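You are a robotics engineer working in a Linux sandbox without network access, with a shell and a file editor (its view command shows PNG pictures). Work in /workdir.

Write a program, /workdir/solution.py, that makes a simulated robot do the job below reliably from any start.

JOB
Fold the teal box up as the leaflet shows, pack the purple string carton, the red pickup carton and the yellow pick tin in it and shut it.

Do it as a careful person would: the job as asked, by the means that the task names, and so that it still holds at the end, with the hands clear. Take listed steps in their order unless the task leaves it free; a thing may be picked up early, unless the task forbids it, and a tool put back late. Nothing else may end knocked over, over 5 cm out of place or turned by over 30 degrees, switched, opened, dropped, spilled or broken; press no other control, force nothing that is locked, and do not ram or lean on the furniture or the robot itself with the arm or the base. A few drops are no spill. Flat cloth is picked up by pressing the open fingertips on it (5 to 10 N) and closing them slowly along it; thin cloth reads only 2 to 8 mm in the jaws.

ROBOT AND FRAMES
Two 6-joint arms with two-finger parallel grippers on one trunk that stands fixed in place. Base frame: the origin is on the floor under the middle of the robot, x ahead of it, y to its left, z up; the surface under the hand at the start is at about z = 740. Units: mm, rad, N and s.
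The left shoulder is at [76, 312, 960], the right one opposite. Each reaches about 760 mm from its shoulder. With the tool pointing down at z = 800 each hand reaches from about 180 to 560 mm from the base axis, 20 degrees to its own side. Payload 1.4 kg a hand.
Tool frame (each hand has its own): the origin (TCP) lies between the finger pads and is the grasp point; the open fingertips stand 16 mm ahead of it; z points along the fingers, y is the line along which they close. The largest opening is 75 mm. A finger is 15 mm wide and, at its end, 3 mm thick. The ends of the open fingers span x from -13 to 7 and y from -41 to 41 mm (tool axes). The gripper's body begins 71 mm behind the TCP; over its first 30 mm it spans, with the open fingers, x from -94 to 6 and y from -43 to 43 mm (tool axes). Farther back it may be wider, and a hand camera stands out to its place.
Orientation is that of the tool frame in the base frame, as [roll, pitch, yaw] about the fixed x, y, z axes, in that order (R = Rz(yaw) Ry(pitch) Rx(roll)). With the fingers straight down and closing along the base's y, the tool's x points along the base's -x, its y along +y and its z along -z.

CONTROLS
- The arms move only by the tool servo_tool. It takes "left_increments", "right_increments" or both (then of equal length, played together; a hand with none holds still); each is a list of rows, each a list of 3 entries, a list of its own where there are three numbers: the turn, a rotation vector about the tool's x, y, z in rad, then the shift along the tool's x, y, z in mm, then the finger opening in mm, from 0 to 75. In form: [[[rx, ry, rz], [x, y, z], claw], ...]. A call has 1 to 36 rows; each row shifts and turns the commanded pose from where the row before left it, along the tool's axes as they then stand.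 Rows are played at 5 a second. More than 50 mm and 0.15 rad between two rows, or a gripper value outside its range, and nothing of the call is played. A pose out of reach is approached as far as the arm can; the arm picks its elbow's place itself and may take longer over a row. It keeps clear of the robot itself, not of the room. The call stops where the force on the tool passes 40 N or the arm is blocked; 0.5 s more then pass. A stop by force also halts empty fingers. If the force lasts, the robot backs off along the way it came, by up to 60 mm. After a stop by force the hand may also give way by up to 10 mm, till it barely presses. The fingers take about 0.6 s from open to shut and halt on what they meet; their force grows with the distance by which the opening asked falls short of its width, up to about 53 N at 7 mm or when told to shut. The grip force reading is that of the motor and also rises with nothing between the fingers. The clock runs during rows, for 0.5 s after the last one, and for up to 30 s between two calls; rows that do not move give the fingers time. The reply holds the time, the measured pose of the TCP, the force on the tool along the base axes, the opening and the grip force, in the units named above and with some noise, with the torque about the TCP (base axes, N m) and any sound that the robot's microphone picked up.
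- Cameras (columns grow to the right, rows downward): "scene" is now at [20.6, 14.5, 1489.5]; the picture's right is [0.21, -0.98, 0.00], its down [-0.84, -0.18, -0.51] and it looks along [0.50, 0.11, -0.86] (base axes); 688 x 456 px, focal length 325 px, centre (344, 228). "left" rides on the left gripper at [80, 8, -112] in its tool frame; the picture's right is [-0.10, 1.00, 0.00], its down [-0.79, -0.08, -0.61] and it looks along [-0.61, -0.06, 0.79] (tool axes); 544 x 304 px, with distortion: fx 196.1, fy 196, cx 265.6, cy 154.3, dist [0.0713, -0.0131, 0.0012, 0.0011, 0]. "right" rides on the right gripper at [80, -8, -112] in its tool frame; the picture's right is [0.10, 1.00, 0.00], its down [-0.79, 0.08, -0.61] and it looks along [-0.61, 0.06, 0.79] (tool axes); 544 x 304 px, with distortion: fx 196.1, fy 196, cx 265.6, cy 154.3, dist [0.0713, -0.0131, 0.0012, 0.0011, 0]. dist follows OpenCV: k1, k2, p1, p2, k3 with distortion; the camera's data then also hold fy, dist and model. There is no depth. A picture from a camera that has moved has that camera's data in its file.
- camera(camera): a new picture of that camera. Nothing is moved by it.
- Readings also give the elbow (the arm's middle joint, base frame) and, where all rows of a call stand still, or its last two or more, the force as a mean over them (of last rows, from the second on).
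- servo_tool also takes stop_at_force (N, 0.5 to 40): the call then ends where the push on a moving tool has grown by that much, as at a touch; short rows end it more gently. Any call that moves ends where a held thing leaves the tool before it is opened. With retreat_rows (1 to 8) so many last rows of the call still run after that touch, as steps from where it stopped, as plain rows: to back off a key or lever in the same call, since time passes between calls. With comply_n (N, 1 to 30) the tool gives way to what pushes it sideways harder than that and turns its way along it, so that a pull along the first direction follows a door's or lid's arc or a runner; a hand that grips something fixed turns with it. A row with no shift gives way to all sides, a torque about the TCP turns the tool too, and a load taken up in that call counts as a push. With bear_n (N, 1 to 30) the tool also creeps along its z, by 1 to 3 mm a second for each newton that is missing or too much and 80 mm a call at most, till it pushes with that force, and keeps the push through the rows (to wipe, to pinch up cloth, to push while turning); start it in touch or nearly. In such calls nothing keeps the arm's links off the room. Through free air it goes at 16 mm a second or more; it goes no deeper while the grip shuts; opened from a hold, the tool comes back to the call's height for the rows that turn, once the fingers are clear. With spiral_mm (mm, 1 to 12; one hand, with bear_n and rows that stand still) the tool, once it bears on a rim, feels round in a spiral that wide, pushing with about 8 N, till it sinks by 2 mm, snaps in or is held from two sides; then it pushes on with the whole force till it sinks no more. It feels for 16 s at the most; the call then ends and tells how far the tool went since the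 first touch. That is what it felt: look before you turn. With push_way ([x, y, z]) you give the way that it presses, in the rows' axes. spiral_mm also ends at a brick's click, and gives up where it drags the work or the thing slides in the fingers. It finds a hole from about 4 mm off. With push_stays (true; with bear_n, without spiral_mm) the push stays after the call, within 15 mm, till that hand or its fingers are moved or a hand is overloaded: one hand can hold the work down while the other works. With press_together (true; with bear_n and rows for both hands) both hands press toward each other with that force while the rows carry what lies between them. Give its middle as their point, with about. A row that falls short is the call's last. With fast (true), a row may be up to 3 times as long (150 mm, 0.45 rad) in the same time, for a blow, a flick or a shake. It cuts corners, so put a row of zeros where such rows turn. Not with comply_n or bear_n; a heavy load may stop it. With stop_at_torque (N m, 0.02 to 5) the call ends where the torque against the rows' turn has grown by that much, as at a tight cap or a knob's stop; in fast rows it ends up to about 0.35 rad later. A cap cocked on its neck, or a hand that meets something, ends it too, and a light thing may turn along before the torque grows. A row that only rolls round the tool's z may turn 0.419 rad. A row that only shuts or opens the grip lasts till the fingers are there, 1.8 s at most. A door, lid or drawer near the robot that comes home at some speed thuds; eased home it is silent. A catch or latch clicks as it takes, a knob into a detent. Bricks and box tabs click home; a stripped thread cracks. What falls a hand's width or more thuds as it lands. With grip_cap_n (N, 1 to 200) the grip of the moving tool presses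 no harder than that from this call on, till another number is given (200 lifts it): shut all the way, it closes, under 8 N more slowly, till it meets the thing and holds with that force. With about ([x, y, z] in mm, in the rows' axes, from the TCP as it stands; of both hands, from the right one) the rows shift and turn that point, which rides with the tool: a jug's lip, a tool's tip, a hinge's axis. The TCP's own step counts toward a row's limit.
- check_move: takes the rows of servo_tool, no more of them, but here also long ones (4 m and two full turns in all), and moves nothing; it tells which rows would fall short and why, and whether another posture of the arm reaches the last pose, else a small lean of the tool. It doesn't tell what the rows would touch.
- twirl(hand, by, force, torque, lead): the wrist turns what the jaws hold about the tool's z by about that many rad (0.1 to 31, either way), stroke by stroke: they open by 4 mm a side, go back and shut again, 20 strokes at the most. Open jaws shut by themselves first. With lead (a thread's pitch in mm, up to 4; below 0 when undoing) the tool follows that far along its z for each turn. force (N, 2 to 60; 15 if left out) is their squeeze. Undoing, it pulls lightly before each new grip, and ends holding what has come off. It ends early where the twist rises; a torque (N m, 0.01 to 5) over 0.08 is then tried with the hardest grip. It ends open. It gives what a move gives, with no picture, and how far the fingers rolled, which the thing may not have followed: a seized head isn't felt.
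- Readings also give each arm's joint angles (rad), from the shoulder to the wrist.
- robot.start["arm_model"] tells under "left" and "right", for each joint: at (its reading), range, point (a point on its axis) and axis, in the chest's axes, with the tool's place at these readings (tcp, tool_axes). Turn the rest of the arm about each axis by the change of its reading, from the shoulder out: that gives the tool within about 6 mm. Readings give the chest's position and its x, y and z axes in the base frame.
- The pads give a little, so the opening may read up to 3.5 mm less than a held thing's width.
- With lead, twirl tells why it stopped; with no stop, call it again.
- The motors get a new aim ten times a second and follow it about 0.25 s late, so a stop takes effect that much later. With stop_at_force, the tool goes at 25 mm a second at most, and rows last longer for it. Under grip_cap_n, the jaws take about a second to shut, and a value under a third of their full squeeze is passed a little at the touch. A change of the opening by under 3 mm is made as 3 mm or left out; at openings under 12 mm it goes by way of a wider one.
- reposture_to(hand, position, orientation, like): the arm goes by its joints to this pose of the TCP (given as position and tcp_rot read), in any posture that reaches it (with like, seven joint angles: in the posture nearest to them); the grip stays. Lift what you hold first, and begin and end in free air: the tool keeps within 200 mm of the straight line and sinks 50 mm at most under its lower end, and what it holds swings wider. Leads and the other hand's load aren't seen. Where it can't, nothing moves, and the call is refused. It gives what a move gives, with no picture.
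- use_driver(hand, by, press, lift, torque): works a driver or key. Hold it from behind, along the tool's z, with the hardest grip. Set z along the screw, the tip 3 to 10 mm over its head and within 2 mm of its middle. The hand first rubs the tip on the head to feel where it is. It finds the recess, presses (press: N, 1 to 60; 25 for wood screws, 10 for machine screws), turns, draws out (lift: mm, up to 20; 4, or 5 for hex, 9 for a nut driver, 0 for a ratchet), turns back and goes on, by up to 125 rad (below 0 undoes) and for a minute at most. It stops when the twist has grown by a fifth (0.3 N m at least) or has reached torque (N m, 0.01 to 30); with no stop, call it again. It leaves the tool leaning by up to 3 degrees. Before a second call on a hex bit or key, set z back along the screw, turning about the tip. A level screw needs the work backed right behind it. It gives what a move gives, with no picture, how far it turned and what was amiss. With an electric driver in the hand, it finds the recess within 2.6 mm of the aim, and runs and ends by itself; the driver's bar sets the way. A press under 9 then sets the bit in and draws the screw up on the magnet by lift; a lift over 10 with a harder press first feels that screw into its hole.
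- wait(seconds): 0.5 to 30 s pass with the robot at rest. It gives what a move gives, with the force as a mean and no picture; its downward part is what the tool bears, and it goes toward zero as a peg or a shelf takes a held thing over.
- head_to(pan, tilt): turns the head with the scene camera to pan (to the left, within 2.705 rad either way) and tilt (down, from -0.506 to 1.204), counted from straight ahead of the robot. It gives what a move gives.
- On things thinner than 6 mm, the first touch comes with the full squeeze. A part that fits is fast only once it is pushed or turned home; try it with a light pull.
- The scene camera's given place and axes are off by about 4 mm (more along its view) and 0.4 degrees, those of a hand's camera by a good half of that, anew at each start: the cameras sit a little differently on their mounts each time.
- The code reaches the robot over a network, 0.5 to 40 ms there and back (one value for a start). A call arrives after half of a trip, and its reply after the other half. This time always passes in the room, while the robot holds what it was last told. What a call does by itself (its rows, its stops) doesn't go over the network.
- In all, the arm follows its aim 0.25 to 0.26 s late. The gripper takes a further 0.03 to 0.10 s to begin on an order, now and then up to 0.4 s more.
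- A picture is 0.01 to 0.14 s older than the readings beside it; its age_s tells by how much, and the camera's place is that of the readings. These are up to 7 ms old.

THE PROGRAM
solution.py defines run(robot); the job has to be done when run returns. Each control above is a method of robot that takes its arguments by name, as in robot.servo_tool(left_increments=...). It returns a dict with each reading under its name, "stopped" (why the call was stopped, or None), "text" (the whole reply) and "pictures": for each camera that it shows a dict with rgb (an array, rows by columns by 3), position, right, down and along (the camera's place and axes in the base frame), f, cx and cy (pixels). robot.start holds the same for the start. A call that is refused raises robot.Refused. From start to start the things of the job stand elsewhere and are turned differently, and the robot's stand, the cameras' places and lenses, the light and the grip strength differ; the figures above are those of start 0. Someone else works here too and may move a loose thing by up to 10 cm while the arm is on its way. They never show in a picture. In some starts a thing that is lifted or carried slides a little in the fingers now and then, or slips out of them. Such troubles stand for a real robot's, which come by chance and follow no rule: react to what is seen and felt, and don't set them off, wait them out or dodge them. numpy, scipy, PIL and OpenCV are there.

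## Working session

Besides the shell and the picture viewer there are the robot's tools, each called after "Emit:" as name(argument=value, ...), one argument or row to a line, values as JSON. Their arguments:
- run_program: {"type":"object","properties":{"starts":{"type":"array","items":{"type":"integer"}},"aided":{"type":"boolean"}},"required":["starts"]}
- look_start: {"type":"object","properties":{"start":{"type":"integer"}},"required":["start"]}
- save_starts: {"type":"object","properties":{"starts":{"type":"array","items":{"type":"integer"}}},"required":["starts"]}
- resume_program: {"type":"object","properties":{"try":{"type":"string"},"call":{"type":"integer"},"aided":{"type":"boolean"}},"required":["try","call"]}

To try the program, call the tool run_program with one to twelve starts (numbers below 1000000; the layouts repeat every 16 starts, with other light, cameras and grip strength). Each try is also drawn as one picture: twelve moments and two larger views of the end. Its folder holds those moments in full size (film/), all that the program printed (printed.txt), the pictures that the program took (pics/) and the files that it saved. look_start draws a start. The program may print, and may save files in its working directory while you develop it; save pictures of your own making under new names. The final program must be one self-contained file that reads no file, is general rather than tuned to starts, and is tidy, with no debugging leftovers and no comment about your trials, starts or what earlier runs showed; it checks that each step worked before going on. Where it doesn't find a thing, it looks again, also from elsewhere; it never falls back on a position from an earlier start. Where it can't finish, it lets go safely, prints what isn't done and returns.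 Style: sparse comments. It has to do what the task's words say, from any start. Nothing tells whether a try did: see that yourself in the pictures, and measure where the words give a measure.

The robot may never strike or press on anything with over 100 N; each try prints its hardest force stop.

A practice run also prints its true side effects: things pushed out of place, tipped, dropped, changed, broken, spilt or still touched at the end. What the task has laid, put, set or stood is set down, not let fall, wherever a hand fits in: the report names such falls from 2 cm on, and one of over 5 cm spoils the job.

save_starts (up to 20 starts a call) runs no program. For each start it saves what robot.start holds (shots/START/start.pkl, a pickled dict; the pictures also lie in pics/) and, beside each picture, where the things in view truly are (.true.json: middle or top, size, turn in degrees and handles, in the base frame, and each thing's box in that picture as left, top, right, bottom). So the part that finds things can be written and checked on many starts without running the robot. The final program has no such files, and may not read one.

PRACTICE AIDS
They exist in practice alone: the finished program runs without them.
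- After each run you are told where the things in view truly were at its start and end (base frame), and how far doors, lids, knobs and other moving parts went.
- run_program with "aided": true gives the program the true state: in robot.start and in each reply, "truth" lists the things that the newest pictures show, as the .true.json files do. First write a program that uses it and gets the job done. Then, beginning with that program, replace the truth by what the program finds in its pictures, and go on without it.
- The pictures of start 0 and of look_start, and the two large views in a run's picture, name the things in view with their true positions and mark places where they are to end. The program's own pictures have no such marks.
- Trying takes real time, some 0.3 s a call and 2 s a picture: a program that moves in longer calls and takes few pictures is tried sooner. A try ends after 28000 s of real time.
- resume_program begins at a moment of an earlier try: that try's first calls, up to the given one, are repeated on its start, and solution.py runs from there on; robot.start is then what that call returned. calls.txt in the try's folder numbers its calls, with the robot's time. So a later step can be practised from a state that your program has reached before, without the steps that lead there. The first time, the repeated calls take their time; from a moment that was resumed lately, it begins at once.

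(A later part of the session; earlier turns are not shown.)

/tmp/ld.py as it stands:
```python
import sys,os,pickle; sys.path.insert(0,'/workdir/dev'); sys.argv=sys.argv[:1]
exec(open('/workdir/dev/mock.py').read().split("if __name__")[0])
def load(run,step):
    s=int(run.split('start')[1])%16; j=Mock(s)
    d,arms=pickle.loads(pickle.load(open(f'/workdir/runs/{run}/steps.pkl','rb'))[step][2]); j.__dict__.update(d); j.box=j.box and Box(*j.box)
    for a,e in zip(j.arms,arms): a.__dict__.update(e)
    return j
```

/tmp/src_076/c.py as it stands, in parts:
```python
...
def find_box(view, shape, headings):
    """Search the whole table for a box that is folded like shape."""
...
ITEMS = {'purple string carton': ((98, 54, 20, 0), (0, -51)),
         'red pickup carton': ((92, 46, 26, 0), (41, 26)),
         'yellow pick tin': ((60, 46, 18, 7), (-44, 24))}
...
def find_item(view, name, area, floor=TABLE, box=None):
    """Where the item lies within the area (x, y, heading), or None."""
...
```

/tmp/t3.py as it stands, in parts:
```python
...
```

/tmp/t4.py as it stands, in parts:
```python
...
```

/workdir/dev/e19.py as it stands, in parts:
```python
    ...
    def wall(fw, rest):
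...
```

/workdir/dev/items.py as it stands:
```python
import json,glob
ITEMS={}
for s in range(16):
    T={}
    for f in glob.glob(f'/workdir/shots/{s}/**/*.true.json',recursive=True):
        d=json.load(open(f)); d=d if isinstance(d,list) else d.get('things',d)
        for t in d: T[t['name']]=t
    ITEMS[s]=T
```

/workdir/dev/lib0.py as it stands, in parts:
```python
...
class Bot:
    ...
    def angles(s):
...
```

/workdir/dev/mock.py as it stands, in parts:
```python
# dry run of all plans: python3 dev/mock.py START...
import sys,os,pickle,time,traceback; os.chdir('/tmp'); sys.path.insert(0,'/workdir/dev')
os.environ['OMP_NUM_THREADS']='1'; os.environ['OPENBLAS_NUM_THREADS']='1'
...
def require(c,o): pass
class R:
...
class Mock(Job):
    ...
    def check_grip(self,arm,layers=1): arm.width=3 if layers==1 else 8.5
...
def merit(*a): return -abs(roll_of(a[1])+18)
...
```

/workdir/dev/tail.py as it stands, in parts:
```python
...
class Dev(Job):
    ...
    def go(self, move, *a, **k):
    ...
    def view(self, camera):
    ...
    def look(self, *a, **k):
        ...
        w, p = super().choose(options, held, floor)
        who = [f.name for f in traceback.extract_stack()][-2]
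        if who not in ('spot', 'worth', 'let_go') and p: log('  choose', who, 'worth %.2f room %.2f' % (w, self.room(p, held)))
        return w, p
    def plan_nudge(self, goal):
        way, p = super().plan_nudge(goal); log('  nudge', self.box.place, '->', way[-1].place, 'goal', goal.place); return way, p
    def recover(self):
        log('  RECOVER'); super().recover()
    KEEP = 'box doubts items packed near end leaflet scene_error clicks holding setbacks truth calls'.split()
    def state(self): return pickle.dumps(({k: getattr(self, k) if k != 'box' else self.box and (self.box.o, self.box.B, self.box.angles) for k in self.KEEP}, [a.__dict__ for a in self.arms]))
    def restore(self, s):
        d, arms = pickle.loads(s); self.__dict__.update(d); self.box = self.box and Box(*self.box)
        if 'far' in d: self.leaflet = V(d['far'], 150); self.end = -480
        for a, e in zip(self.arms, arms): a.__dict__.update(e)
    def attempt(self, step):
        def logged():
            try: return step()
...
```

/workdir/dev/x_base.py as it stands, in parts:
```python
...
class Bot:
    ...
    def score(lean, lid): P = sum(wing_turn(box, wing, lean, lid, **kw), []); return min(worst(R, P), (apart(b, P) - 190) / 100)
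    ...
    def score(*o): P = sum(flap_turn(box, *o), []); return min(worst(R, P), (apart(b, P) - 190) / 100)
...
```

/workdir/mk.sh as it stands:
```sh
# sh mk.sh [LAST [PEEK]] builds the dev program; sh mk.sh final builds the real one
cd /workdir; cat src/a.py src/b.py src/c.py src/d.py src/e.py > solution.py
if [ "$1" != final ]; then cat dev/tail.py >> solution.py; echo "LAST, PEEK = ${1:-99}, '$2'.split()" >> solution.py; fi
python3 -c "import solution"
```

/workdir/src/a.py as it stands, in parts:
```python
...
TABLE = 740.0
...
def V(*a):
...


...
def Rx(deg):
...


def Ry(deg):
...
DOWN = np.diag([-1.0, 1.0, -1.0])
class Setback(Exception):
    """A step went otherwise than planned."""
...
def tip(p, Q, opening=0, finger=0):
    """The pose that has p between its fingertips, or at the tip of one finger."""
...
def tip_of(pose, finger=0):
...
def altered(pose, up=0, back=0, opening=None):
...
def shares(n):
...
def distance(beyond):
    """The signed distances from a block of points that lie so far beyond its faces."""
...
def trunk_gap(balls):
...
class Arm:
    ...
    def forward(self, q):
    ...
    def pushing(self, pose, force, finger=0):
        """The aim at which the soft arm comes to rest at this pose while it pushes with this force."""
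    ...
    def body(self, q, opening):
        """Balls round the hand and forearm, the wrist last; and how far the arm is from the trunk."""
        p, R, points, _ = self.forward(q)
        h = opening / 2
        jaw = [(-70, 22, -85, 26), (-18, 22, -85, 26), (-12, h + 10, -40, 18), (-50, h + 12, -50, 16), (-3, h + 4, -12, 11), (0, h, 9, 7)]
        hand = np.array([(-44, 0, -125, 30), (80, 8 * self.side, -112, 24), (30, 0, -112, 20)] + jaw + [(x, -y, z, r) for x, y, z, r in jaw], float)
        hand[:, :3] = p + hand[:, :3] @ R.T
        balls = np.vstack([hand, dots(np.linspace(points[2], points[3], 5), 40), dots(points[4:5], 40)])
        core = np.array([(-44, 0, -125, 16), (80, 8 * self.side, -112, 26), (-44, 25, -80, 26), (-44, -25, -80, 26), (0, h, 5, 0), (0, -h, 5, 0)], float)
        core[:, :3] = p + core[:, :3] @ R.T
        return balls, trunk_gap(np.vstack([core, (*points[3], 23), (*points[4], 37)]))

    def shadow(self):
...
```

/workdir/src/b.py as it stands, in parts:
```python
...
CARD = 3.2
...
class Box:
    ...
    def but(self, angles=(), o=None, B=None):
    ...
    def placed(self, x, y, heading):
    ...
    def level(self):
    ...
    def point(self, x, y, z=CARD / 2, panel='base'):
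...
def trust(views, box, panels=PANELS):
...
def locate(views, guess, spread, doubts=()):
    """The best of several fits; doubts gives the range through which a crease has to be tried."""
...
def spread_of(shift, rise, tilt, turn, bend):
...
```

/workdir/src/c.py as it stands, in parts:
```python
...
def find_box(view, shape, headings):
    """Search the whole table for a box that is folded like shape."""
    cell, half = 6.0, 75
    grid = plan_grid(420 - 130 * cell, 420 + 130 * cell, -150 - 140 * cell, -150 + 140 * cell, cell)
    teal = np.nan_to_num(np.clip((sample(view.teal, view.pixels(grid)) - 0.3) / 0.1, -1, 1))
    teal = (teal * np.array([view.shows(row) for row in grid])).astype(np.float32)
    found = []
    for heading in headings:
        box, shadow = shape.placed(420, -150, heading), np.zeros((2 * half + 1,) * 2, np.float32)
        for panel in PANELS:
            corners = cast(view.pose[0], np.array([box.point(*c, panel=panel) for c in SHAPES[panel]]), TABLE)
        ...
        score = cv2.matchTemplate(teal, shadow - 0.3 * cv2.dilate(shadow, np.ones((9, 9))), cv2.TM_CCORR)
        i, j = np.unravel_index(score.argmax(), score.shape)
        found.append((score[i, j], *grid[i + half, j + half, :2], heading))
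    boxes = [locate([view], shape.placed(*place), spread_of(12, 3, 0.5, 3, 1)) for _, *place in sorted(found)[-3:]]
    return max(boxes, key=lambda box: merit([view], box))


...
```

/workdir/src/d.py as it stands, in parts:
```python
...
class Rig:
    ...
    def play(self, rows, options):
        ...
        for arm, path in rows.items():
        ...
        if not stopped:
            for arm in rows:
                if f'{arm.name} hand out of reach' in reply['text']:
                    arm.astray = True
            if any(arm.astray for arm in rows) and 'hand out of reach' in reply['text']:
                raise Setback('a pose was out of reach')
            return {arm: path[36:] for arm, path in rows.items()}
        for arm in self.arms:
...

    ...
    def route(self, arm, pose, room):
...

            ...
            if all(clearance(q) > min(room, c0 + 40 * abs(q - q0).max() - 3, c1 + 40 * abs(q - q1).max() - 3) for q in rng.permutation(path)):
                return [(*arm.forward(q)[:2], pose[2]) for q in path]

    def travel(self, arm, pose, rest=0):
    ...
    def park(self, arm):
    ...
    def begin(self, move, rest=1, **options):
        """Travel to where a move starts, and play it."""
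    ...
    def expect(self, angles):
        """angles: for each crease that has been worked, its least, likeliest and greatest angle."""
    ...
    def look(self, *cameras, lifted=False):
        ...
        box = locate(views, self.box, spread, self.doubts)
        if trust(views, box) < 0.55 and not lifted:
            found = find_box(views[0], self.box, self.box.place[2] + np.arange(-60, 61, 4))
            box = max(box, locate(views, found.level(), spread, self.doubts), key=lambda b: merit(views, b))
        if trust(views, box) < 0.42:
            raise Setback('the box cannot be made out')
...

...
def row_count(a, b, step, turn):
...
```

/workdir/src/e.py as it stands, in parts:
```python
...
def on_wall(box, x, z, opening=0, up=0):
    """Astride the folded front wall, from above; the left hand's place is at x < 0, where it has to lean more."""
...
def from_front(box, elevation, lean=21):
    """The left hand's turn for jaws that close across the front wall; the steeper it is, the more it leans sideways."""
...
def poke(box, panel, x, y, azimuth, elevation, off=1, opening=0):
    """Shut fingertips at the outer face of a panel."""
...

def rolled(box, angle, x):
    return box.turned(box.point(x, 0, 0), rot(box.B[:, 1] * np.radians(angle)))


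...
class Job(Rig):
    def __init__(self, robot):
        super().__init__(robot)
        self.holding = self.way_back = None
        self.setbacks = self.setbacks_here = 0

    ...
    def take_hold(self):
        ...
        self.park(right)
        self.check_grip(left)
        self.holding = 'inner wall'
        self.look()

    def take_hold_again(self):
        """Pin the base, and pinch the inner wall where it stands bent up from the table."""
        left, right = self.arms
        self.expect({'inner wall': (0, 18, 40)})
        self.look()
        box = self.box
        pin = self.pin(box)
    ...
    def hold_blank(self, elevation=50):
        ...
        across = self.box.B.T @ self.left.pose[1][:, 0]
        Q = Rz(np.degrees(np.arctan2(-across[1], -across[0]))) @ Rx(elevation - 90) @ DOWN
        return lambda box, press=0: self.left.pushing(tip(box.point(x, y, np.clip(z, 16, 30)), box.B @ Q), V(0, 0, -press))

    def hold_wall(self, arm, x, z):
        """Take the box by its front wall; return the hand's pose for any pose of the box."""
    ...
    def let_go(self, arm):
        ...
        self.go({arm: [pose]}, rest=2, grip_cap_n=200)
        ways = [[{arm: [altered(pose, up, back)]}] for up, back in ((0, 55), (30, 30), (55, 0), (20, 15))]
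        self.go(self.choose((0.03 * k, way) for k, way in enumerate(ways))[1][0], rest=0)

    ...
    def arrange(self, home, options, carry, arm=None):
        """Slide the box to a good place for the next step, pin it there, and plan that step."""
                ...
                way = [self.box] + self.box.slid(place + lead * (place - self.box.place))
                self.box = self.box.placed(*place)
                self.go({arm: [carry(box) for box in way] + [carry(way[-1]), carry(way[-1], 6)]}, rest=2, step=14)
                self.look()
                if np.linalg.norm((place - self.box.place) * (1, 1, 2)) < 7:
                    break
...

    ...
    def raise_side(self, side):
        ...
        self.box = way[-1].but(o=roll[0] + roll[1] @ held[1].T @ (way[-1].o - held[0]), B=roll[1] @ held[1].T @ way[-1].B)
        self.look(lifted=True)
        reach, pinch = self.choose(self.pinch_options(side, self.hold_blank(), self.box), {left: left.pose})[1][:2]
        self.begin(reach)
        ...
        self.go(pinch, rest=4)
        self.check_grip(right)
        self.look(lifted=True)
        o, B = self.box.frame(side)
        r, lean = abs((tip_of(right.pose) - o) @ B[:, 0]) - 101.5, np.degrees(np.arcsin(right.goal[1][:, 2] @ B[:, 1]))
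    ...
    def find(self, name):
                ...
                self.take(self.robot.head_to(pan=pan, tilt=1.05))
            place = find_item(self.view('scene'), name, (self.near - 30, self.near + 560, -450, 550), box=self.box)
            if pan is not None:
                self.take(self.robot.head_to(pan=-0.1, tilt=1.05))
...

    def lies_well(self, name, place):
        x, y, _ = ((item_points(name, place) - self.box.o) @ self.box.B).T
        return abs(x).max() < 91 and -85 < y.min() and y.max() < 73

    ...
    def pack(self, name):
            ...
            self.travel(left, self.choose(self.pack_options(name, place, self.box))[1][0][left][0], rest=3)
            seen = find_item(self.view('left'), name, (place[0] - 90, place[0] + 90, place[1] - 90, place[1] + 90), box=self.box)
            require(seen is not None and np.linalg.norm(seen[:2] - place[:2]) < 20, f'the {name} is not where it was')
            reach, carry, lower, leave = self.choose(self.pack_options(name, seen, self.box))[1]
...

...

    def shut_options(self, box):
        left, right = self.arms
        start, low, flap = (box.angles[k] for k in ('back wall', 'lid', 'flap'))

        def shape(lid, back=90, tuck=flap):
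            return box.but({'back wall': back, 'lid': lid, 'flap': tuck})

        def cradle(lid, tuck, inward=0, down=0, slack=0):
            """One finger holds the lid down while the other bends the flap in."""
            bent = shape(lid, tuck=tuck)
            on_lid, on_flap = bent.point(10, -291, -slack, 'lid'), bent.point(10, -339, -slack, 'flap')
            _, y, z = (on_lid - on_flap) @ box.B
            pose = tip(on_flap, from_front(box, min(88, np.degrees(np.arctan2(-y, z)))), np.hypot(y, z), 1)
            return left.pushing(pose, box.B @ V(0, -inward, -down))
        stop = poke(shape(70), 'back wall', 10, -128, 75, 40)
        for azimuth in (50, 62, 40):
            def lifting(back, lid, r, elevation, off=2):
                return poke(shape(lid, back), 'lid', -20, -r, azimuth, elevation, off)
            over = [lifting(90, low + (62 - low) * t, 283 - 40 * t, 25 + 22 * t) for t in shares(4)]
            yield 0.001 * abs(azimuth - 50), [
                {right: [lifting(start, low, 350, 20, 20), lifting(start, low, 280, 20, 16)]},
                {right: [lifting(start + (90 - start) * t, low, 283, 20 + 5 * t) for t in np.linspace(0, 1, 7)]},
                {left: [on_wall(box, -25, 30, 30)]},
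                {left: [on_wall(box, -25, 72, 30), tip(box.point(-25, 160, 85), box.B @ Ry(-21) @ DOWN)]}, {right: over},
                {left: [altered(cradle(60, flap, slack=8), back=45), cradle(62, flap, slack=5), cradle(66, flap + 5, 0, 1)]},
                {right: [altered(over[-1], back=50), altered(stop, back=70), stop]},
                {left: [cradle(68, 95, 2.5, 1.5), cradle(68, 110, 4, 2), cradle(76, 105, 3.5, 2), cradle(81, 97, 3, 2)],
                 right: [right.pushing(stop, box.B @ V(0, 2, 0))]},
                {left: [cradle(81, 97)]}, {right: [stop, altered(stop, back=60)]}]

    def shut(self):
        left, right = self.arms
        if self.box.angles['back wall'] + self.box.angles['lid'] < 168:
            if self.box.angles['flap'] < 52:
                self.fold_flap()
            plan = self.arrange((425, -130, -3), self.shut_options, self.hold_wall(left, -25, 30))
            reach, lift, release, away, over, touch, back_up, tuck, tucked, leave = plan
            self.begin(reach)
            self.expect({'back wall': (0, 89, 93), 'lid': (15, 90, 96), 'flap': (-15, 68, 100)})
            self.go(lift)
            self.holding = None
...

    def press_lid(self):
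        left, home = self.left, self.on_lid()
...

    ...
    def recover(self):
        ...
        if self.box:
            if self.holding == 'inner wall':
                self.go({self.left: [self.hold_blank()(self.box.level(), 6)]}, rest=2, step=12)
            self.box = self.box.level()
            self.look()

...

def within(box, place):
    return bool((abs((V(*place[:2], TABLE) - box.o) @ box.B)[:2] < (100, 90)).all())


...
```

View /tmp/v.png

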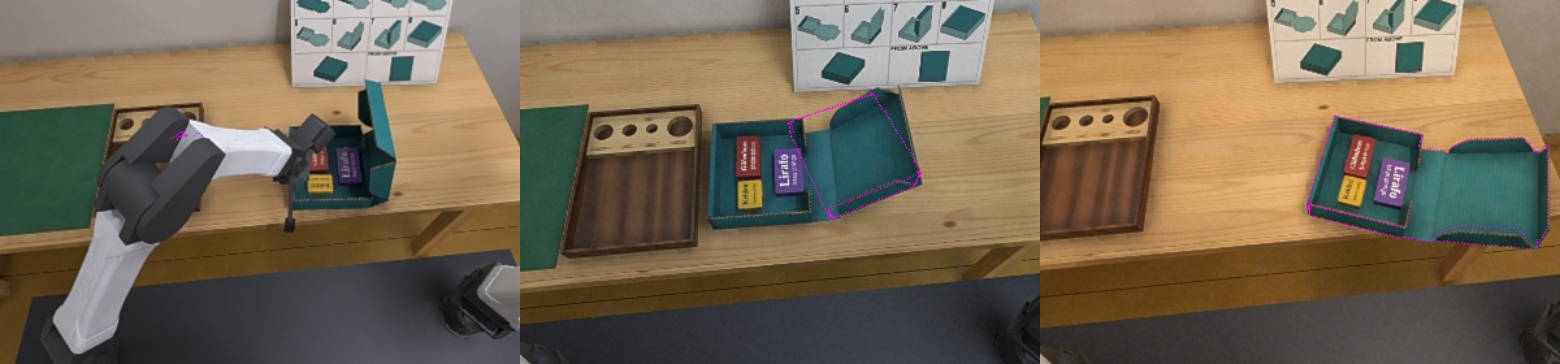

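```bash
cd /workdir; cp -r src /tmp/src_077; cat > /tmp/ed.py <<'E'
import sys; sys.path.insert(0,'/workdir/dev'); from sub import *
sub('a', """        core = np.array([(-44, 0, -125, 16), (80, 8 * self.side, -112, 26), (-44, 25, -80, 26), (-44, -25, -80, 26), (0, h, 5, 0), (0, -h, 5, 0)], float)
        core[:, :3] = p + core[:, :3] @ R.T
        return balls, trunk_gap(np.vstack([core, (*points[3], 23), (*points[4], 37)]))
""", """        jaw = [(-44, 25, -80, 26), (0, h, 5, 0), (-55, h + 8, -45, 12)]
        core = np.array([(-44, 0, -125, 16), (80, 8 * self.side, -112, 26)] + jaw + [(x, -y, z, r) for x, y, z, r in jaw], float)
        core[:, :3] = p + core[:, :3] @ R.T
        mast = distance(abs(points[3:5, :2] + (500, 0)) - (500, 120)).min() - 26
        return balls, min(mast, trunk_gap(np.vstack([core, (*points[3], 23), (*points[4], 37)])))
""")
sub('c', """    found = []
    for heading in headings:
""", """    found = [], []
    for heading in headings:
""", """        i, j = np.unravel_index(score.argmax(), score.shape)
        found.append((score[i, j], *grid[i + half, j + half, :2], heading))
    boxes = [locate([view], shape.placed(*place), spread_of(12, 3, 0.5, 3, 1)) for _, *place in sorted(found)[-3:]]
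""", """        for peaks in found:
            i, j = np.unravel_index(score.argmax(), score.shape)
            peaks.append((score[i, j], *grid[i + half, j + half, :2], heading))
            score[:, max(j - 40, 0):j + 40] = -1e9
    boxes = [locate([view], shape.placed(*place), spread_of(12, 3, 0.5, 3, 1)) for peaks in found for _, *place in sorted(peaks)[-3:]]
""")
sub('d', """            for arm in rows:
                if f'{arm.name} hand out of reach' in reply['text']:
                    arm.astray = True
            if any(arm.astray for arm in rows) and 'hand out of reach' in reply['text']:
                raise Setback('a pose was out of reach')
""", """            short = [arm for arm in rows if f'{arm.name} hand out of reach' in reply['text']]
            for arm in short:
                arm.astray = True
            if any(row_count(arm.aim, arm.read, 14, 0.1) > 1 for arm in short):
                raise Setback('a pose was out of reach')
""", """                return [(*arm.forward(q)[:2], pose[2]) for q in path]
""", """                return [(*arm.forward(q)[:2], pose[2] if t > 0.5 else opening) for q, t in zip(path, shares(len(path)))]
""", """        if trust(views, box) < 0.55 and not lifted:
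            found = find_box(views[0], self.box, self.box.place[2] + np.arange(-60, 61, 4))
            box = max(box, locate(views, found.level(), spread, self.doubts), key=lambda b: merit(views, b))
""", """        shapes = [self.box] + [self.box.but({k: low + t * (high - low) for k, (low, high) in self.doubts.items()}) for t in (0.5, 0.1) if self.doubts]
        for shape, enough in zip(shapes, (0.55, 0.42, 0.42)):
            if trust(views, box) < enough and not lifted:
                found = find_box(views[0], shape, self.box.place[2] + np.arange(-60, 61, 4))
                box = max(box, locate(views, found.level(), spread, self.doubts), key=lambda b: merit(views, b))
""")
sub('e', """        self.holding = self.way_back = None
""", """        self.holding, self.skew, self.way_back = None, 0, None
""", """        self.check_grip(left)
        self.holding = 'inner wall'
        self.look()

    def take_hold_again""", """        self.check_grip(left)
        self.holding, self.skew = 'inner wall', 0
        self.look()

    def take_hold_again""", """        self.check_grip(left)
        self.holding = 'inner wall'
        self.look()

    def pin""", """        self.check_grip(left)
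        self.holding, self.skew = 'inner wall', 0
        self.look()

    def look_aloft(self):
        \"\"\"Measure the lifted blank, and how far it has twisted in the left hand's jaws.\"\"\"
        self.look(lifted=True)
        self.skew = np.degrees(np.arcsin(self.box.B[:, 2] @ self.left.pose[1][:, 0]))

    def pin""", """-across[0]))) @ Rx(elevation - 90) @ DOWN
""", """-across[0]))) @ Ry(self.skew) @ Rx(elevation - 90) @ DOWN
""", """        self.look(lifted=True)
        reach, pinch = self""", """        self.look_aloft()
        reach, pinch = self""", """        self.check_grip(right)
        self.look(lifted=True)
""", """        self.check_grip(right)
        self.look_aloft()
""", """            if self.holding == 'inner wall':
                self.go(""", """            if self.holding == 'inner wall':
                self.look_aloft()
                self.go(""",
"((0, 55), (30, 30), (55, 0), (20, 15))", "((15, 60), (40, 35), (70, 0), (0, 55), (20, 15))",
"""                self.box = self.box.placed(*place)
                self.go({arm: [carry(box) for box in way] + [carry(way[-1]), carry(way[-1], 6)]}, rest=2, step=14)
""", """                self.go({arm: [carry(box) for box in way] + [carry(way[-1]), carry(way[-1], 6)]}, rest=2, step=14)
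                self.box = self.box.placed(*place)
""", """            place = find_item(self.view('scene'), name, (self.near - 30, self.near + 560, -450, 550), box=self.box)
""", """            place = self.seek(self.view('scene'), name, (self.near - 30, self.near + 560, -450, 550))
""", """    def lies_well(self, name, place):
""", """    def seek(self, view, name, area):
        place = find_item(view, name, area, box=self.box)
        return find_item(view, name, area, TABLE + CARD, self.box) if place is not None and within(self.box, place) else place

    def lies_well(self, name, place):
""", "abs(x).max() < 91 and -85 < y.min() and y.max() < 73", "abs(x).max() < 95 and -88 < y.min() and y.max() < 72",
"""            seen = find_item(self.view('left'), name, (place[0] - 90, place[0] + 90, place[1] - 90, place[1] + 90), box=self.box)
""", """            seen = self.seek(self.view('left'), name, (place[0] - 90, place[0] + 90, place[1] - 90, place[1] + 90))
""")
cut('e', "    def shut_options(self, box):", "    def press_lid(self):", '''    def shut_options(self, box):
        left, right = self.arms
        start, low, flap = (box.angles[k] for k in ('back wall', 'lid', 'flap'))
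        # A lid that has been down before is pushed near its crease, or its wings land on the ears.
        r, force, held = (283, 0, 90) if low < 28 else (168, 4, max(start, 105 - low))
        buffer = left.pushing(poke(box, 'front wall', -25, 116, -90, 42, 0), box.B @ V(0, -0.6 * force, 0))
        for azimuth in (50, 62, 40):
            def lifting(back, lid, r, elevation, off=2, force=0):
                pose = poke(box.but({'back wall': back, 'lid': lid}), 'lid', -20, -r, azimuth, elevation, off)
                return right.pushing(pose, box.B @ V(0, 1, -0.3) * force)
            over = [lifting(90, low + (62 - low) * t, r + (243 - r) * t, 25 + 22 * t, force=force * (1 - t)) for t in np.linspace(0, 1, 5)]
            yield 0.001 * abs(azimuth - 50), [
                {right: [lifting(start, low, r + 67, 20, 20), lifting(start, low, r - 3, 20, 16)]},
                {right: [lifting(start + (held - start) * t, low, r, 20 + 5 * t) for t in np.linspace(0, 1, 7)]},
                {left: [on_wall(box, -25, 30, 30)]},
                {left: [on_wall(box, -25, 74, 30), altered(buffer, up=50, back=45, opening=30), altered(buffer, back=25), buffer]},
                {right: over}, {left: [altered(buffer, up=30, back=60)]},
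                {left: [altered(cradle(box, 60, flap, slack=8), back=45), cradle(box, 62, flap, slack=5), cradle(box, 66, flap + 5)]},
                {right: [altered(over[-1], back=50), altered(backstop(box), back=70), backstop(box)]},
                self.tucking(box, 0), {right: [backstop(box), altered(backstop(box), back=60)]}]

    def tucking(self, box, extra):
        """Bend the flap in while the lid is still high, and keep it so till its edge is down behind the wall."""
        way = ((63, box.angles['flap'] + 3, 31, 0), (64, 90, 32, 3), (65, 110, 32, 5.5), (71, 109, 32, 5.5),
               (76, 106, 32, 5.5), (80, 101, 24, 4), (85, 95, 12, 1.5))
        return {self.left: [self.left.pushing(cradle(box, lid, flap, 48, r), box.B @ V(0, -force * (1 + extra), (60 - lid) / 10))
                            for lid, flap, r, force in way],
                self.right: [self.right.pushing(backstop(box), box.B @ V(0, 0.7 * force * (1 + extra), 0)) for *_, force in way]}

    def shut(self):
        left, right = self.arms
        if self.box.angles['back wall'] + self.box.angles['lid'] < 168:
            self.box = self.box.but({'flap': 68})
            plan = self.arrange((425, -130, -3), self.shut_options, self.hold_wall(left, -25, 30))
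            reach, lift, release, brace, over, away, touch, back_up, _, leave = plan
            self.begin(reach)
            self.expect({'back wall': (0, 89, 93), 'lid': (6, 90, 96)})
            self.go(lift)
            self.holding = None
            self.go(release, rest=3)
            self.go(brace)
            self.go(over, step=20)
            self.go(away, rest=0)
            self.box = self.box.but({'lid': 60})
            self.begin(touch, rest=2)
            self.go(back_up, rest=2)
            for extra in (0, 0.35, 0.7):
                self.go(self.tucking(self.box, extra), rest=2, step=6)
                if tip_of(left.pose, -1)[2] < TABLE + 78:
                    break
            else:
                raise Setback('the flap has not gone in')
            self.box = self.box.but({'lid': 90, 'flap': 88})
            self.go({left: [altered(self.on_lid(), up=7)]}, rest=0, step=5)
            self.press_lid()
            self.go(leave, rest=0)
        else:
            self.travel(left, altered(self.on_lid(), up=50))
            self.press_lid()
        for arm in self.arms:
            self.park(arm)
        self.expect({'back wall': (0, 89, 93), 'lid': (6, 90, 96)})
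        self.look()
        require(self.box.angles['back wall'] + self.box.angles['lid'] > 175, 'the lid stands ajar')

    def on_lid(self):
        """One fingertip on the shut lid and one on the front wall, which keeps the lid from sinking in."""
        return tip(self.box.point(10, 88, 56.3), from_front(self.box, 88), 46, 1)

''')
sub('e', """def rolled(box, angle, x):""", '''def cradle(box, lid, flap, back=26, r=22, slack=0):
    """One fingertip on the lid and the other on the flap, so far from the crease between them."""
    bent = box.but({'back wall': 90, 'lid': lid, 'flap': flap})
    on_lid, on_flap = bent.point(10, back - 317, -slack, 'lid'), bent.point(10, -317 - r, -slack, 'flap')
    _, y, z = (on_lid - on_flap) @ box.B
    return tip(on_flap, from_front(box, min(88, np.degrees(np.arctan2(-y, z)))), np.hypot(y, z), 1)


def backstop(box):
    return poke(box.but({'back wall': 90}), 'back wall', 10, -128, 75, 40)


def rolled(box, angle, x):''')
E
python3 /tmp/ed.py; sed -i "s/KEEP = 'box doubts/KEEP = 'skew box doubts/" dev/tail.py; sh mk.sh 99; cat mock.sh; sed -n 1,200p dev/mock.py | cut -c1-220; python3 /tmp/t4.py; sed -i 's/return min(arm.body(q,g)\[1\], .*/return arm.body(q,g)[1]/' /tmp/t3.py; python3 /tmp/t3.py 2>/dev/null | head -5
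```

```text
cd /workdir; (python3 dev/mock.py 0 1 2 3 4 5 6 7 > /tmp/m1.txt 2>&1 &  python3 dev/mock.py 8 9 10 11 12 13 14 15 > /tmp/m2.txt 2>&1; wait); cat /tmp/m1.txt /tmp/m2.txt | awk '/===/{s=$3} /FAIL|@|Error|margin| r0.0[0-6]/{print s": "$0}' | cut -c1-${1:-190}
# dry run of all plans: python3 dev/mock.py START...
import sys,os,pickle,time,traceback; os.chdir('/tmp'); sys.path.insert(0,'/workdir/dev')
os.environ['OMP_NUM_THREADS']='1'; os.environ['OPENBLAS_NUM_THREADS']='1'
from items import ITEMS as TRUE
exec(''.join(open(f'/workdir/src/{n}.py').read() for n in 'abcde'))
np.set_printoptions(suppress=True,precision=1,linewidth=220)
EDGE={3:200,6:200,8:350,**dict.fromkeys((2,5,7,11,12,13,14),250),**dict.fromkeys((0,1,4,9,10,15),300)}
def require(c,o): pass
class R:
    class Refused(Exception): pass
    def head_to(self,**k): return None
class Mock(Job):
    def __init__(self,s):
        r=R(); r.start=pickle.load(open(f'/workdir/shots/{s}/start.pkl','rb')); super().__init__(r); self.s=s; self.clock=0; self.notes=[]
        self.T={n:V(*t['centre'][:2],t['yaw']) for n,t in TRUE[s].items() if n in ITEMS or n=='teal box'}
    def take(self,r): pass
    def wait(self,s): self.clock+=s
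    def play(self,rows,options):
        for arm,path in rows.items():
            *arm.aim,arm.grip=path[-1]; arm.read=tuple(arm.aim); arm.width=max(arm.grip,3)
            if self.holding and self.holding[0]=='front wall' and arm is self.left: arm.width=8.5
            m=min(arm.joints(*p[:2])[1] for p in path); tr=min(arm.body(arm.joints(*p[:2])[0],p[2])[1] for p in path)
            if m<0.01 or tr<0: self.notes.append('%s %s margin %.2f trunk %.0f'%([f.name for f in traceback.extract_stack()][-3],arm.name,m,tr))
        self.clock+=len(path)/5+.5
        return {}
    def check_grip(self,arm,layers=1): arm.width=3 if layers==1 else 8.5
    def survey(self):
        for arm in self.arms: self.park(arm)
        b=self.T['teal box']; self.box=Box(np.zeros(3),np.eye(3)).placed(b[0],b[1],b[2]%360-180); self.near=EDGE[self.s]; self.end=self.box.cloud()[:,1].min(); self.leaflet=V(self.near+385,b[1]+240)
        self.items={n:p for n,p in self.T.items() if n in ITEMS}
    def hold_blank(self,elevation=50):
        self.holding='inner wall'; return lambda box,press=0: tip(box.point(-10,175,22),box.B@Rx(elevation-90)@DOWN)
    def calibrate(self,arm,count): pass
    def view(self,c): return None
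    def look(self,*a,lifted=False):
        self.doubts={}
        if not lifted: self.box=self.box.level()
    def find(self,name): return self.T[name]
    def spot(self,home,*a):
        t=time.process_time(); p=super().spot(home,*a); self.notes.append('spot %s %.1fs'%(p,time.process_time()-t)); return p
    def choose(self,options,held=(),floor=-9.):
        w,p=super().choose(options,held,floor); who=[f.name for f in traceback.extract_stack()][-2]
        if who not in('spot','worth','let_go','lock_front_wall') and p:
            r=self.room(p,held); self.notes.append('%s w%.2f r%.2f'%(who,w,r)+(' '+self.why(p,held) if r<.05 else ''))
        return w,p
    def plan_nudge(self,goal):
        way,p=super().plan_nudge(goal); self.notes[-1:]=['%s'%(way[-1].place.round(),)]; return way,p
    def why(self,plan,held):
        out=[]; now=dict(held)
        for i,move in enumerate(plan):
          for k,st in enumerate(self.stations([move],now)):
            B=[]
            for arm,pose in st.items():
                q,m=arm.joints(*arm.read_of(*pose[:2])); b,tr=arm.body(q,pose[2]); B.append(b)
                j=np.minimum(q-arm.LIMITS[:,0],arm.LIMITS[:,1]-q).argmin()+1
                out+=[(v,f'{n}:{arm.name[0]}@{i}.{k}') for n,v in ((f'J{j}',m),('trunk',tr/100),('wall',self.leaflet_gap(b)/100),('item',self.item_gap(b+V(0,0,.6*max(0,TABLE-tip_of(pose)[2]),0))/100))]
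            if len(B)==2: out+=[((np.linalg.norm(B[0][-1]-B[1][-1])-185)/100,f'wrists@{i}.{k}'),((gap(*B)-15)/100,f'arms@{i}.{k}')]
          now=st
        return min(out)[1]
    def pack(self,name):
        global find_item
        find_item=lambda *a,**k:self.T[name]
        super().pack(name)
def merit(*a): return -abs(roll_of(a[1])+18)
if __name__=='__main__':
  for s in map(int,sys.argv[1:]):
    j=Mock(s); print('=== start',s,'edge',EDGE[s],j.T['teal box'])
    for k,(what,step) in list(enumerate(j.steps()))[:int(os.environ.get('LAST',99))]:
        t=time.process_time()
        try: step()
        except Exception as e: j.notes.append('FAIL '+repr(e)+str([(f.name,f.lineno) for f in traceback.extract_tb(e.__traceback__)][1:]))
        if j.notes: print(k,what[:22],'| %.0fs cpu %.0f |'%(j.clock,time.process_time()-t),j.box.place.round(),'; '.join(j.notes),flush=True)
        j.notes=[]
077_start4 guess [ 450. -290.  -10.] fs=89 ns=89 ffe=89 nfe=89 fbe=88 nbe=88 fw=84 wt=88 iw=92 bw=51 lid=48 flap=12 fwg=89 nwg=90 truth [424.0, -138.0, 741.0] -4.0
 found [ 427.1 -140.1   -4.7] 0.7551381117987991 0.8552305698394775
 from truth [ 427.7 -139.9   -4.5] 0.7934338104550114
077_start5 guess [ 423.9 -101.    -3.9] fs=89 ns=89 ffe=89 nfe=89 fbe=88 nbe=88 fw=86 wt=88 iw=92 bw=89 lid=90 flap=88 fwg=85 nwg=90 truth [427.0, 50.0, 741.0] -1.0
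 found [430.2  53.4  -1.6] 0.7132851571716277 1.391270637512207
 from truth [429.4  50.2  -1.7] 0.8801155186722359
077_start1 guess [ 403.7 -119.3  -20.5] fs=89 ns=89 ffe=89 nfe=89 fbe=90 nbe=88 fw=89 wt=88 iw=92 bw=13 lid=12 flap=70 fwg=87 nwg=108 truth [411.0, -112.0, 741.0] -21.0
 found [ 402.2 -118.4  -20.5] 0.8322851656284853 1.173396110534668
 from truth [ 404.1 -119.   -20.6] 0.8565369930070462
313 [-26. -15.  -8.  -2.   3.   6.  39.]
r 39 44 elbow [  59. -359. 1212.] bend [  64. -142. 1083.] wrist [  65.  -78. 1045.] cam [ -1.  16. 974.] tcp [130.  57. 962.] 60.0
l 18 17 elbow [  60.  309. 1222.] bend [  63.   86. 1105.] wrist [  63.  110. 1035.] cam [ 137.  222. 1016.] tcp [ 87. 199. 889.] 0.0
r 17 24 elbow [  85. -220. 1216.] bend [ 147.  -18. 1078.] wrist [ 149.  -14. 1005.] cam [  89. -109.  928.] tcp [181. -55. 841.] 0.0
l 15 22 elbow [ 100.  197. 1208.] bend [ 177.    3. 1066.] wrist [176.   5. 992.] cam [ 90.  84. 924.] tcp [180.  47. 826.] 0.0
```

```bash
cd /workdir; cat > /tmp/ed.py <<'E'
import sys; sys.path.insert(0,'/workdir/dev'); from sub import *
sub('e', """        self.look()
        require(self.box.angles['back wall'] + self.box.angles['lid'] > 175, 'the lid stands ajar')
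""", """        view, place = self.look()[0], self.box.place
        require(self.box.angles['back wall'] + self.box.angles['lid'] > 175, 'the lid stands ajar')
        require(all(find_item(view, name, around(place, 110)) is None for name in ITEMS), 'the lid does not cover the items')
""", "(place[0] - 90, place[0] + 90, place[1] - 90, place[1] + 90)", "around(place, 90)",
"""def within(box, place):""", """def around(place, radius):
    return place[0] - radius, place[0] + radius, place[1] - radius, place[1] + radius


def within(box, place):""")
E
python3 /tmp/ed.py; sed -i 's/        if not lifted: self.box=self.box.level()/        if not lifted: self.box=self.box.level()\n        return [None]/' dev/mock.py; time sh mock.sh; cat > /tmp/t5.py <<'E'
exec(open('/tmp/ld.py').read())
for run in ('077_start1','077_start4','077_start5'):
  for bw,lid in ((12,12),(45,45)):
    j=load(run,25); j.box=j.box.but({'back wall':bw,'lid':lid}); find_item=lambda *a,**k:None
    j.shut(); print(run,bw,j.notes); 
for p in j.tucking(j.box,0)[j.left]: print((tip_of(p,1)-j.box.o)@j.box.B,(tip_of(p,-1)-j.box.o)@j.box.B,p[2])
E
python3 /tmp/t5.py
```

```text
3: 5 take hold of the blank | 77s cpu 1 | [ 325. -272.    1.] take_hold w-0.05 r0.05
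4: 24 pack the yellow pick t | 634s cpu 1 | [ 365. -165.  -20.] bring_in_reach w-0.04 r0.06; pack w-0.04 r0.06; pack w-0.04 r0.06
077_start1 12 ['spot [ 415. -130.   -3.] 0.4s', 'arrange w0.20 r0.20']
077_start1 45 ['spot [ 415. -130.   -3.] 0.4s', 'arrange w0.20 r0.20']
077_start4 12 ['spot [ 425. -130.   -3.] 0.2s', 'arrange w0.20 r0.20']
077_start4 45 ['spot [ 425. -130.   -3.] 0.2s', 'arrange w0.20 r0.20']
077_start5 12 ['spot [ 425. -100.   -3.] 0.3s', 'arrange w0.20 r0.20']
077_start5 45 ['spot [ 425. -100.   -3.] 0.3s', 'arrange w0.20 r0.20']
[  9.5  77.4 104.7] [  9.5  18.8 111.4] 58.91546903911687
[  6.6  62.9 104.5] [  5.6   4.1 115.6] 59.90926472591696
[  3.4  41.3 103.1] [  1.9  -6.1 119.8] 50.24685635697584
[ 2.7 48.1 84.5] [  1.2   1.9 105.5] 50.76114945321728
[ 2.  53.7 68.3] [ 0.7  7.6 92.9] 52.2862917058781
[ 2.9 63.4 59.8] [ 2.1 15.4 78.9] 51.69758137258567
[ 3.8 78.3 50.3] [ 3.6 28.8 59.8] 50.442365168488905
real	2m23.406s
user	4m24.093s
sys	0m0.215s
```

```bash
cd /workdir && sh mk.sh 99 "shut press_lid" && wc -l solution.py src/*.py && cat mk.sh && cat dev/tail.py && ls runs | tail -12
```

```text
  1859 solution.py
   236 src/a.py
   300 src/b.py
   107 src/c.py
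   210 src/d.py
   910 src/e.py
  3622 total
# sh mk.sh [LAST [PEEK]] builds the dev program; sh mk.sh final builds the real one
cd /workdir; cat src/a.py src/b.py src/c.py src/d.py src/e.py > solution.py
if [ "$1" != final ]; then cat dev/tail.py >> solution.py; echo "LAST, PEEK = ${1:-99}, '$2'.split()" >> solution.py; fi
python3 -c "import solution"


# ======== development harness
import pickle, time, traceback
np.set_printoptions(suppress=True, precision=1, linewidth=250)
LOG = None
def log(*a):
    print(*a, file=LOG); LOG.flush()
NAMES = {'far side': 'left side', 'near side': 'right side', 'far front ear': 'left front ear', 'near front ear': 'right front ear', 'far back ear': 'left back ear', 'near back ear': 'right back ear', 'flap': 'lid flap', 'far wing': 'left lid wing', 'near wing': 'right lid wing'}
SHORT = dict(zip(CREASES, 'fs ns ffe nfe fbe nbe fw wt iw bw lid flap fwg nwg'.split()))
def brief(angles): return ' '.join('%s=%.0f' % (SHORT[k], a) for k, a in angles.items() if abs(a) > 1.5)
class Dev(Job):
    def __init__(self, robot):
        super().__init__(robot); self.truth = {}; self.shots = []; self.states = {}; self.clock = robot.start['clock']; self.calls = 0; self.see(robot.start)
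    def see(self, r):
        for t in r.get('truth') or []: self.truth[t['name']] = t
    def true_state(self):
        t = self.truth.get('teal box')
        return 'T[%s %.0f tilt %s] ' % (V(*t['centre']), t['yaw'] % 360 - 180, t['tilt']) + brief({k: self.truth.get('teal box ' + NAMES.get(k, k), {}).get('now', 0) for k in CREASES}) if t else ''
    def take(self, r):
        self.clock = r['clock']; self.see(r); self.calls += 1
        extra = [l for l in r['text'].split('\n') if l and not l.startswith(('left_', 'right_', 'chest', 'head', 'clock', 'left joints', 'right joints', 'stops so far'))]
        if extra: log('      !', [e[:60] if 'left the tool' in e else e[:220] for e in extra])
        self.forces = {a.name: V(*r[a.name + '_contact_force']) for a in self.arms}
        return super().take(r)
    def go(self, move, *a, **k):
        try: super().go(move, *a, **k)
        finally:
            who = [f.name for f in traceback.extract_stack()][-2]
            if self.box and who != 'travel' and hasattr(self, 'forces'):
                for arm in move: log('    %.0f %s %s' % (self.clock, who, arm.name[0]), (tip_of(arm.pose) - self.box.o) @ self.box.B, 'err', (arm.read[0] - arm.aim[0]) @ self.box.B, 'F', self.forces[arm.name] @ self.box.B, 'w', arm.width)
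        if PEEK and who in PEEK: self.view('scene'); log('        ', self.true_state())
    def view(self, camera):
        robot = self.robot; outer = self
        class Spy:
            def camera(self, camera):
                r = robot.camera(camera=camera); outer.see(r); outer.last_truth = r.get('truth'); outer.calls += 1; return r
        self.robot = Spy()
        try: v = super().view(camera)
        finally: self.robot = robot
        self.shots.append(dict(cam=camera, pic={**v.picture, 'rgb': cv2.imencode('.png', v.picture['rgb'])[1]}, pose=v.pose, balls=v.balls, truth=dict(self.truth), fresh=[t['name'] for t in self.last_truth or []], box=self.box and (self.box.o, self.box.B, self.box.angles), doubts=dict(self.doubts), clock=self.clock))
        return v
    def look(self, *a, **k):
        d = list(self.doubts)
        try: views = super().look(*a, **k)
        except Setback: log('  look FAILED #%d' % (len(self.shots) - 1), self.true_state()); raise
        log('  look #%d %.0fs trust %.2f' % (len(self.shots) - len(views), self.clock, trust(views, self.box)), self.box.place, 'roll %.0f' % roll_of(self.box), brief({k: self.box.angles[k] for k in d}), '|', self.true_state())
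        return views
    def spot(self, home, options, arm, carry):
        t = time.process_time(); p = super().spot(home, options, arm, carry); log('  spot', home, '->', p, '%.1fs' % (time.process_time() - t)); return p
    def choose(self, options, held=(), floor=-9.):
        w, p = super().choose(options, held, floor)
        who = [f.name for f in traceback.extract_stack()][-2]
        if who not in ('spot', 'worth', 'let_go') and p: log('  choose', who, 'worth %.2f room %.2f' % (w, self.room(p, held)))
        return w, p
    def plan_nudge(self, goal):
        way, p = super().plan_nudge(goal); log('  nudge', self.box.place, '->', way[-1].place, 'goal', goal.place); return way, p
    def recover(self):
        log('  RECOVER'); super().recover()
    KEEP = 'skew box doubts items packed near end leaflet scene_error clicks holding setbacks truth calls'.split()
    def state(self): return pickle.dumps(({k: getattr(self, k) if k != 'box' else self.box and (self.box.o, self.box.B, self.box.angles) for k in self.KEEP}, [a.__dict__ for a in self.arms]))
    def restore(self, s):
        d, arms = pickle.loads(s); self.__dict__.update(d); self.box = self.box and Box(*self.box)
        if 'far' in d: self.leaflet = V(d['far'], 150); self.end = -480
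        for a, e in zip(self.arms, arms): a.__dict__.update(e)
    def attempt(self, step):
        def logged():
            try: return step()
            except Exception as e:
                log('  SETBACK', repr(e), [f.name for f in traceback.extract_tb(e.__traceback__)][1:], self.true_state()); raise
        return super().attempt(logged)

def run(robot):
    global LOG
    LOG = open('log.txt', 'w')
    if robot.start['clock'] > 0: robot.start['pictures'] = {**pickle.load(open('/workdir/shots/0/start.pkl', 'rb'))['pictures'], **robot.start['pictures']}
    job = Dev(robot); steps = list(job.steps()); first = 0
    if robot.start['clock'] > 0:
        import glob
        key = np.r_[robot.start['left_position'], robot.start['right_position'], robot.start['clock']]
        S = [e for f in sorted(glob.glob('/workdir/runs/*/steps.pkl')) for e in pickle.load(open(f, 'rb')).values()]
        e = min(S[::-1], key=lambda e: np.linalg.norm(e[0] - key)); log('resume', np.linalg.norm(e[0] - key)); first = e[1]; job.restore(e[2])
    t0 = time.time()
    try:
        for k, (what, step) in list(enumerate(steps))[first:LAST]:
            job.states[k] = (np.r_[job.left.read[0], job.right.read[0], job.clock], k, job.state()); pickle.dump(job.states, open('steps.pkl', 'wb'))
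            log('STEP %d %s | call %d clock %.1f real %.0f' % (k, what, job.calls, job.clock, time.time() - t0))
            trouble = job.attempt(step)
            if k == 0: log('  table %.0f' % job.near, job.leaflet, job.box and job.box.place, {n[:3]: p for n, p in job.items.items()}, job.true_state())
            if trouble: log('GAVE UP', trouble); print('gave up at', what, trouble); break
        else:
            k += 1; job.states[k] = (np.r_[job.left.read[0], job.right.read[0], job.clock], k, job.state()); pickle.dump(job.states, open('steps.pkl', 'wb'))
            log('END %d | call %d clock %.1f' % (k, job.calls, job.clock), job.true_state())
    except Exception: log(traceback.format_exc()); print('crash')
    finally: pickle.dump(job.shots, open('shots.pkl', 'wb'))
076_start5
076_start6
076_start8
077_start1
077_start11
077_start3
077_start4
077_start5
077_start6
077_start8
077_start9
078_start1
```

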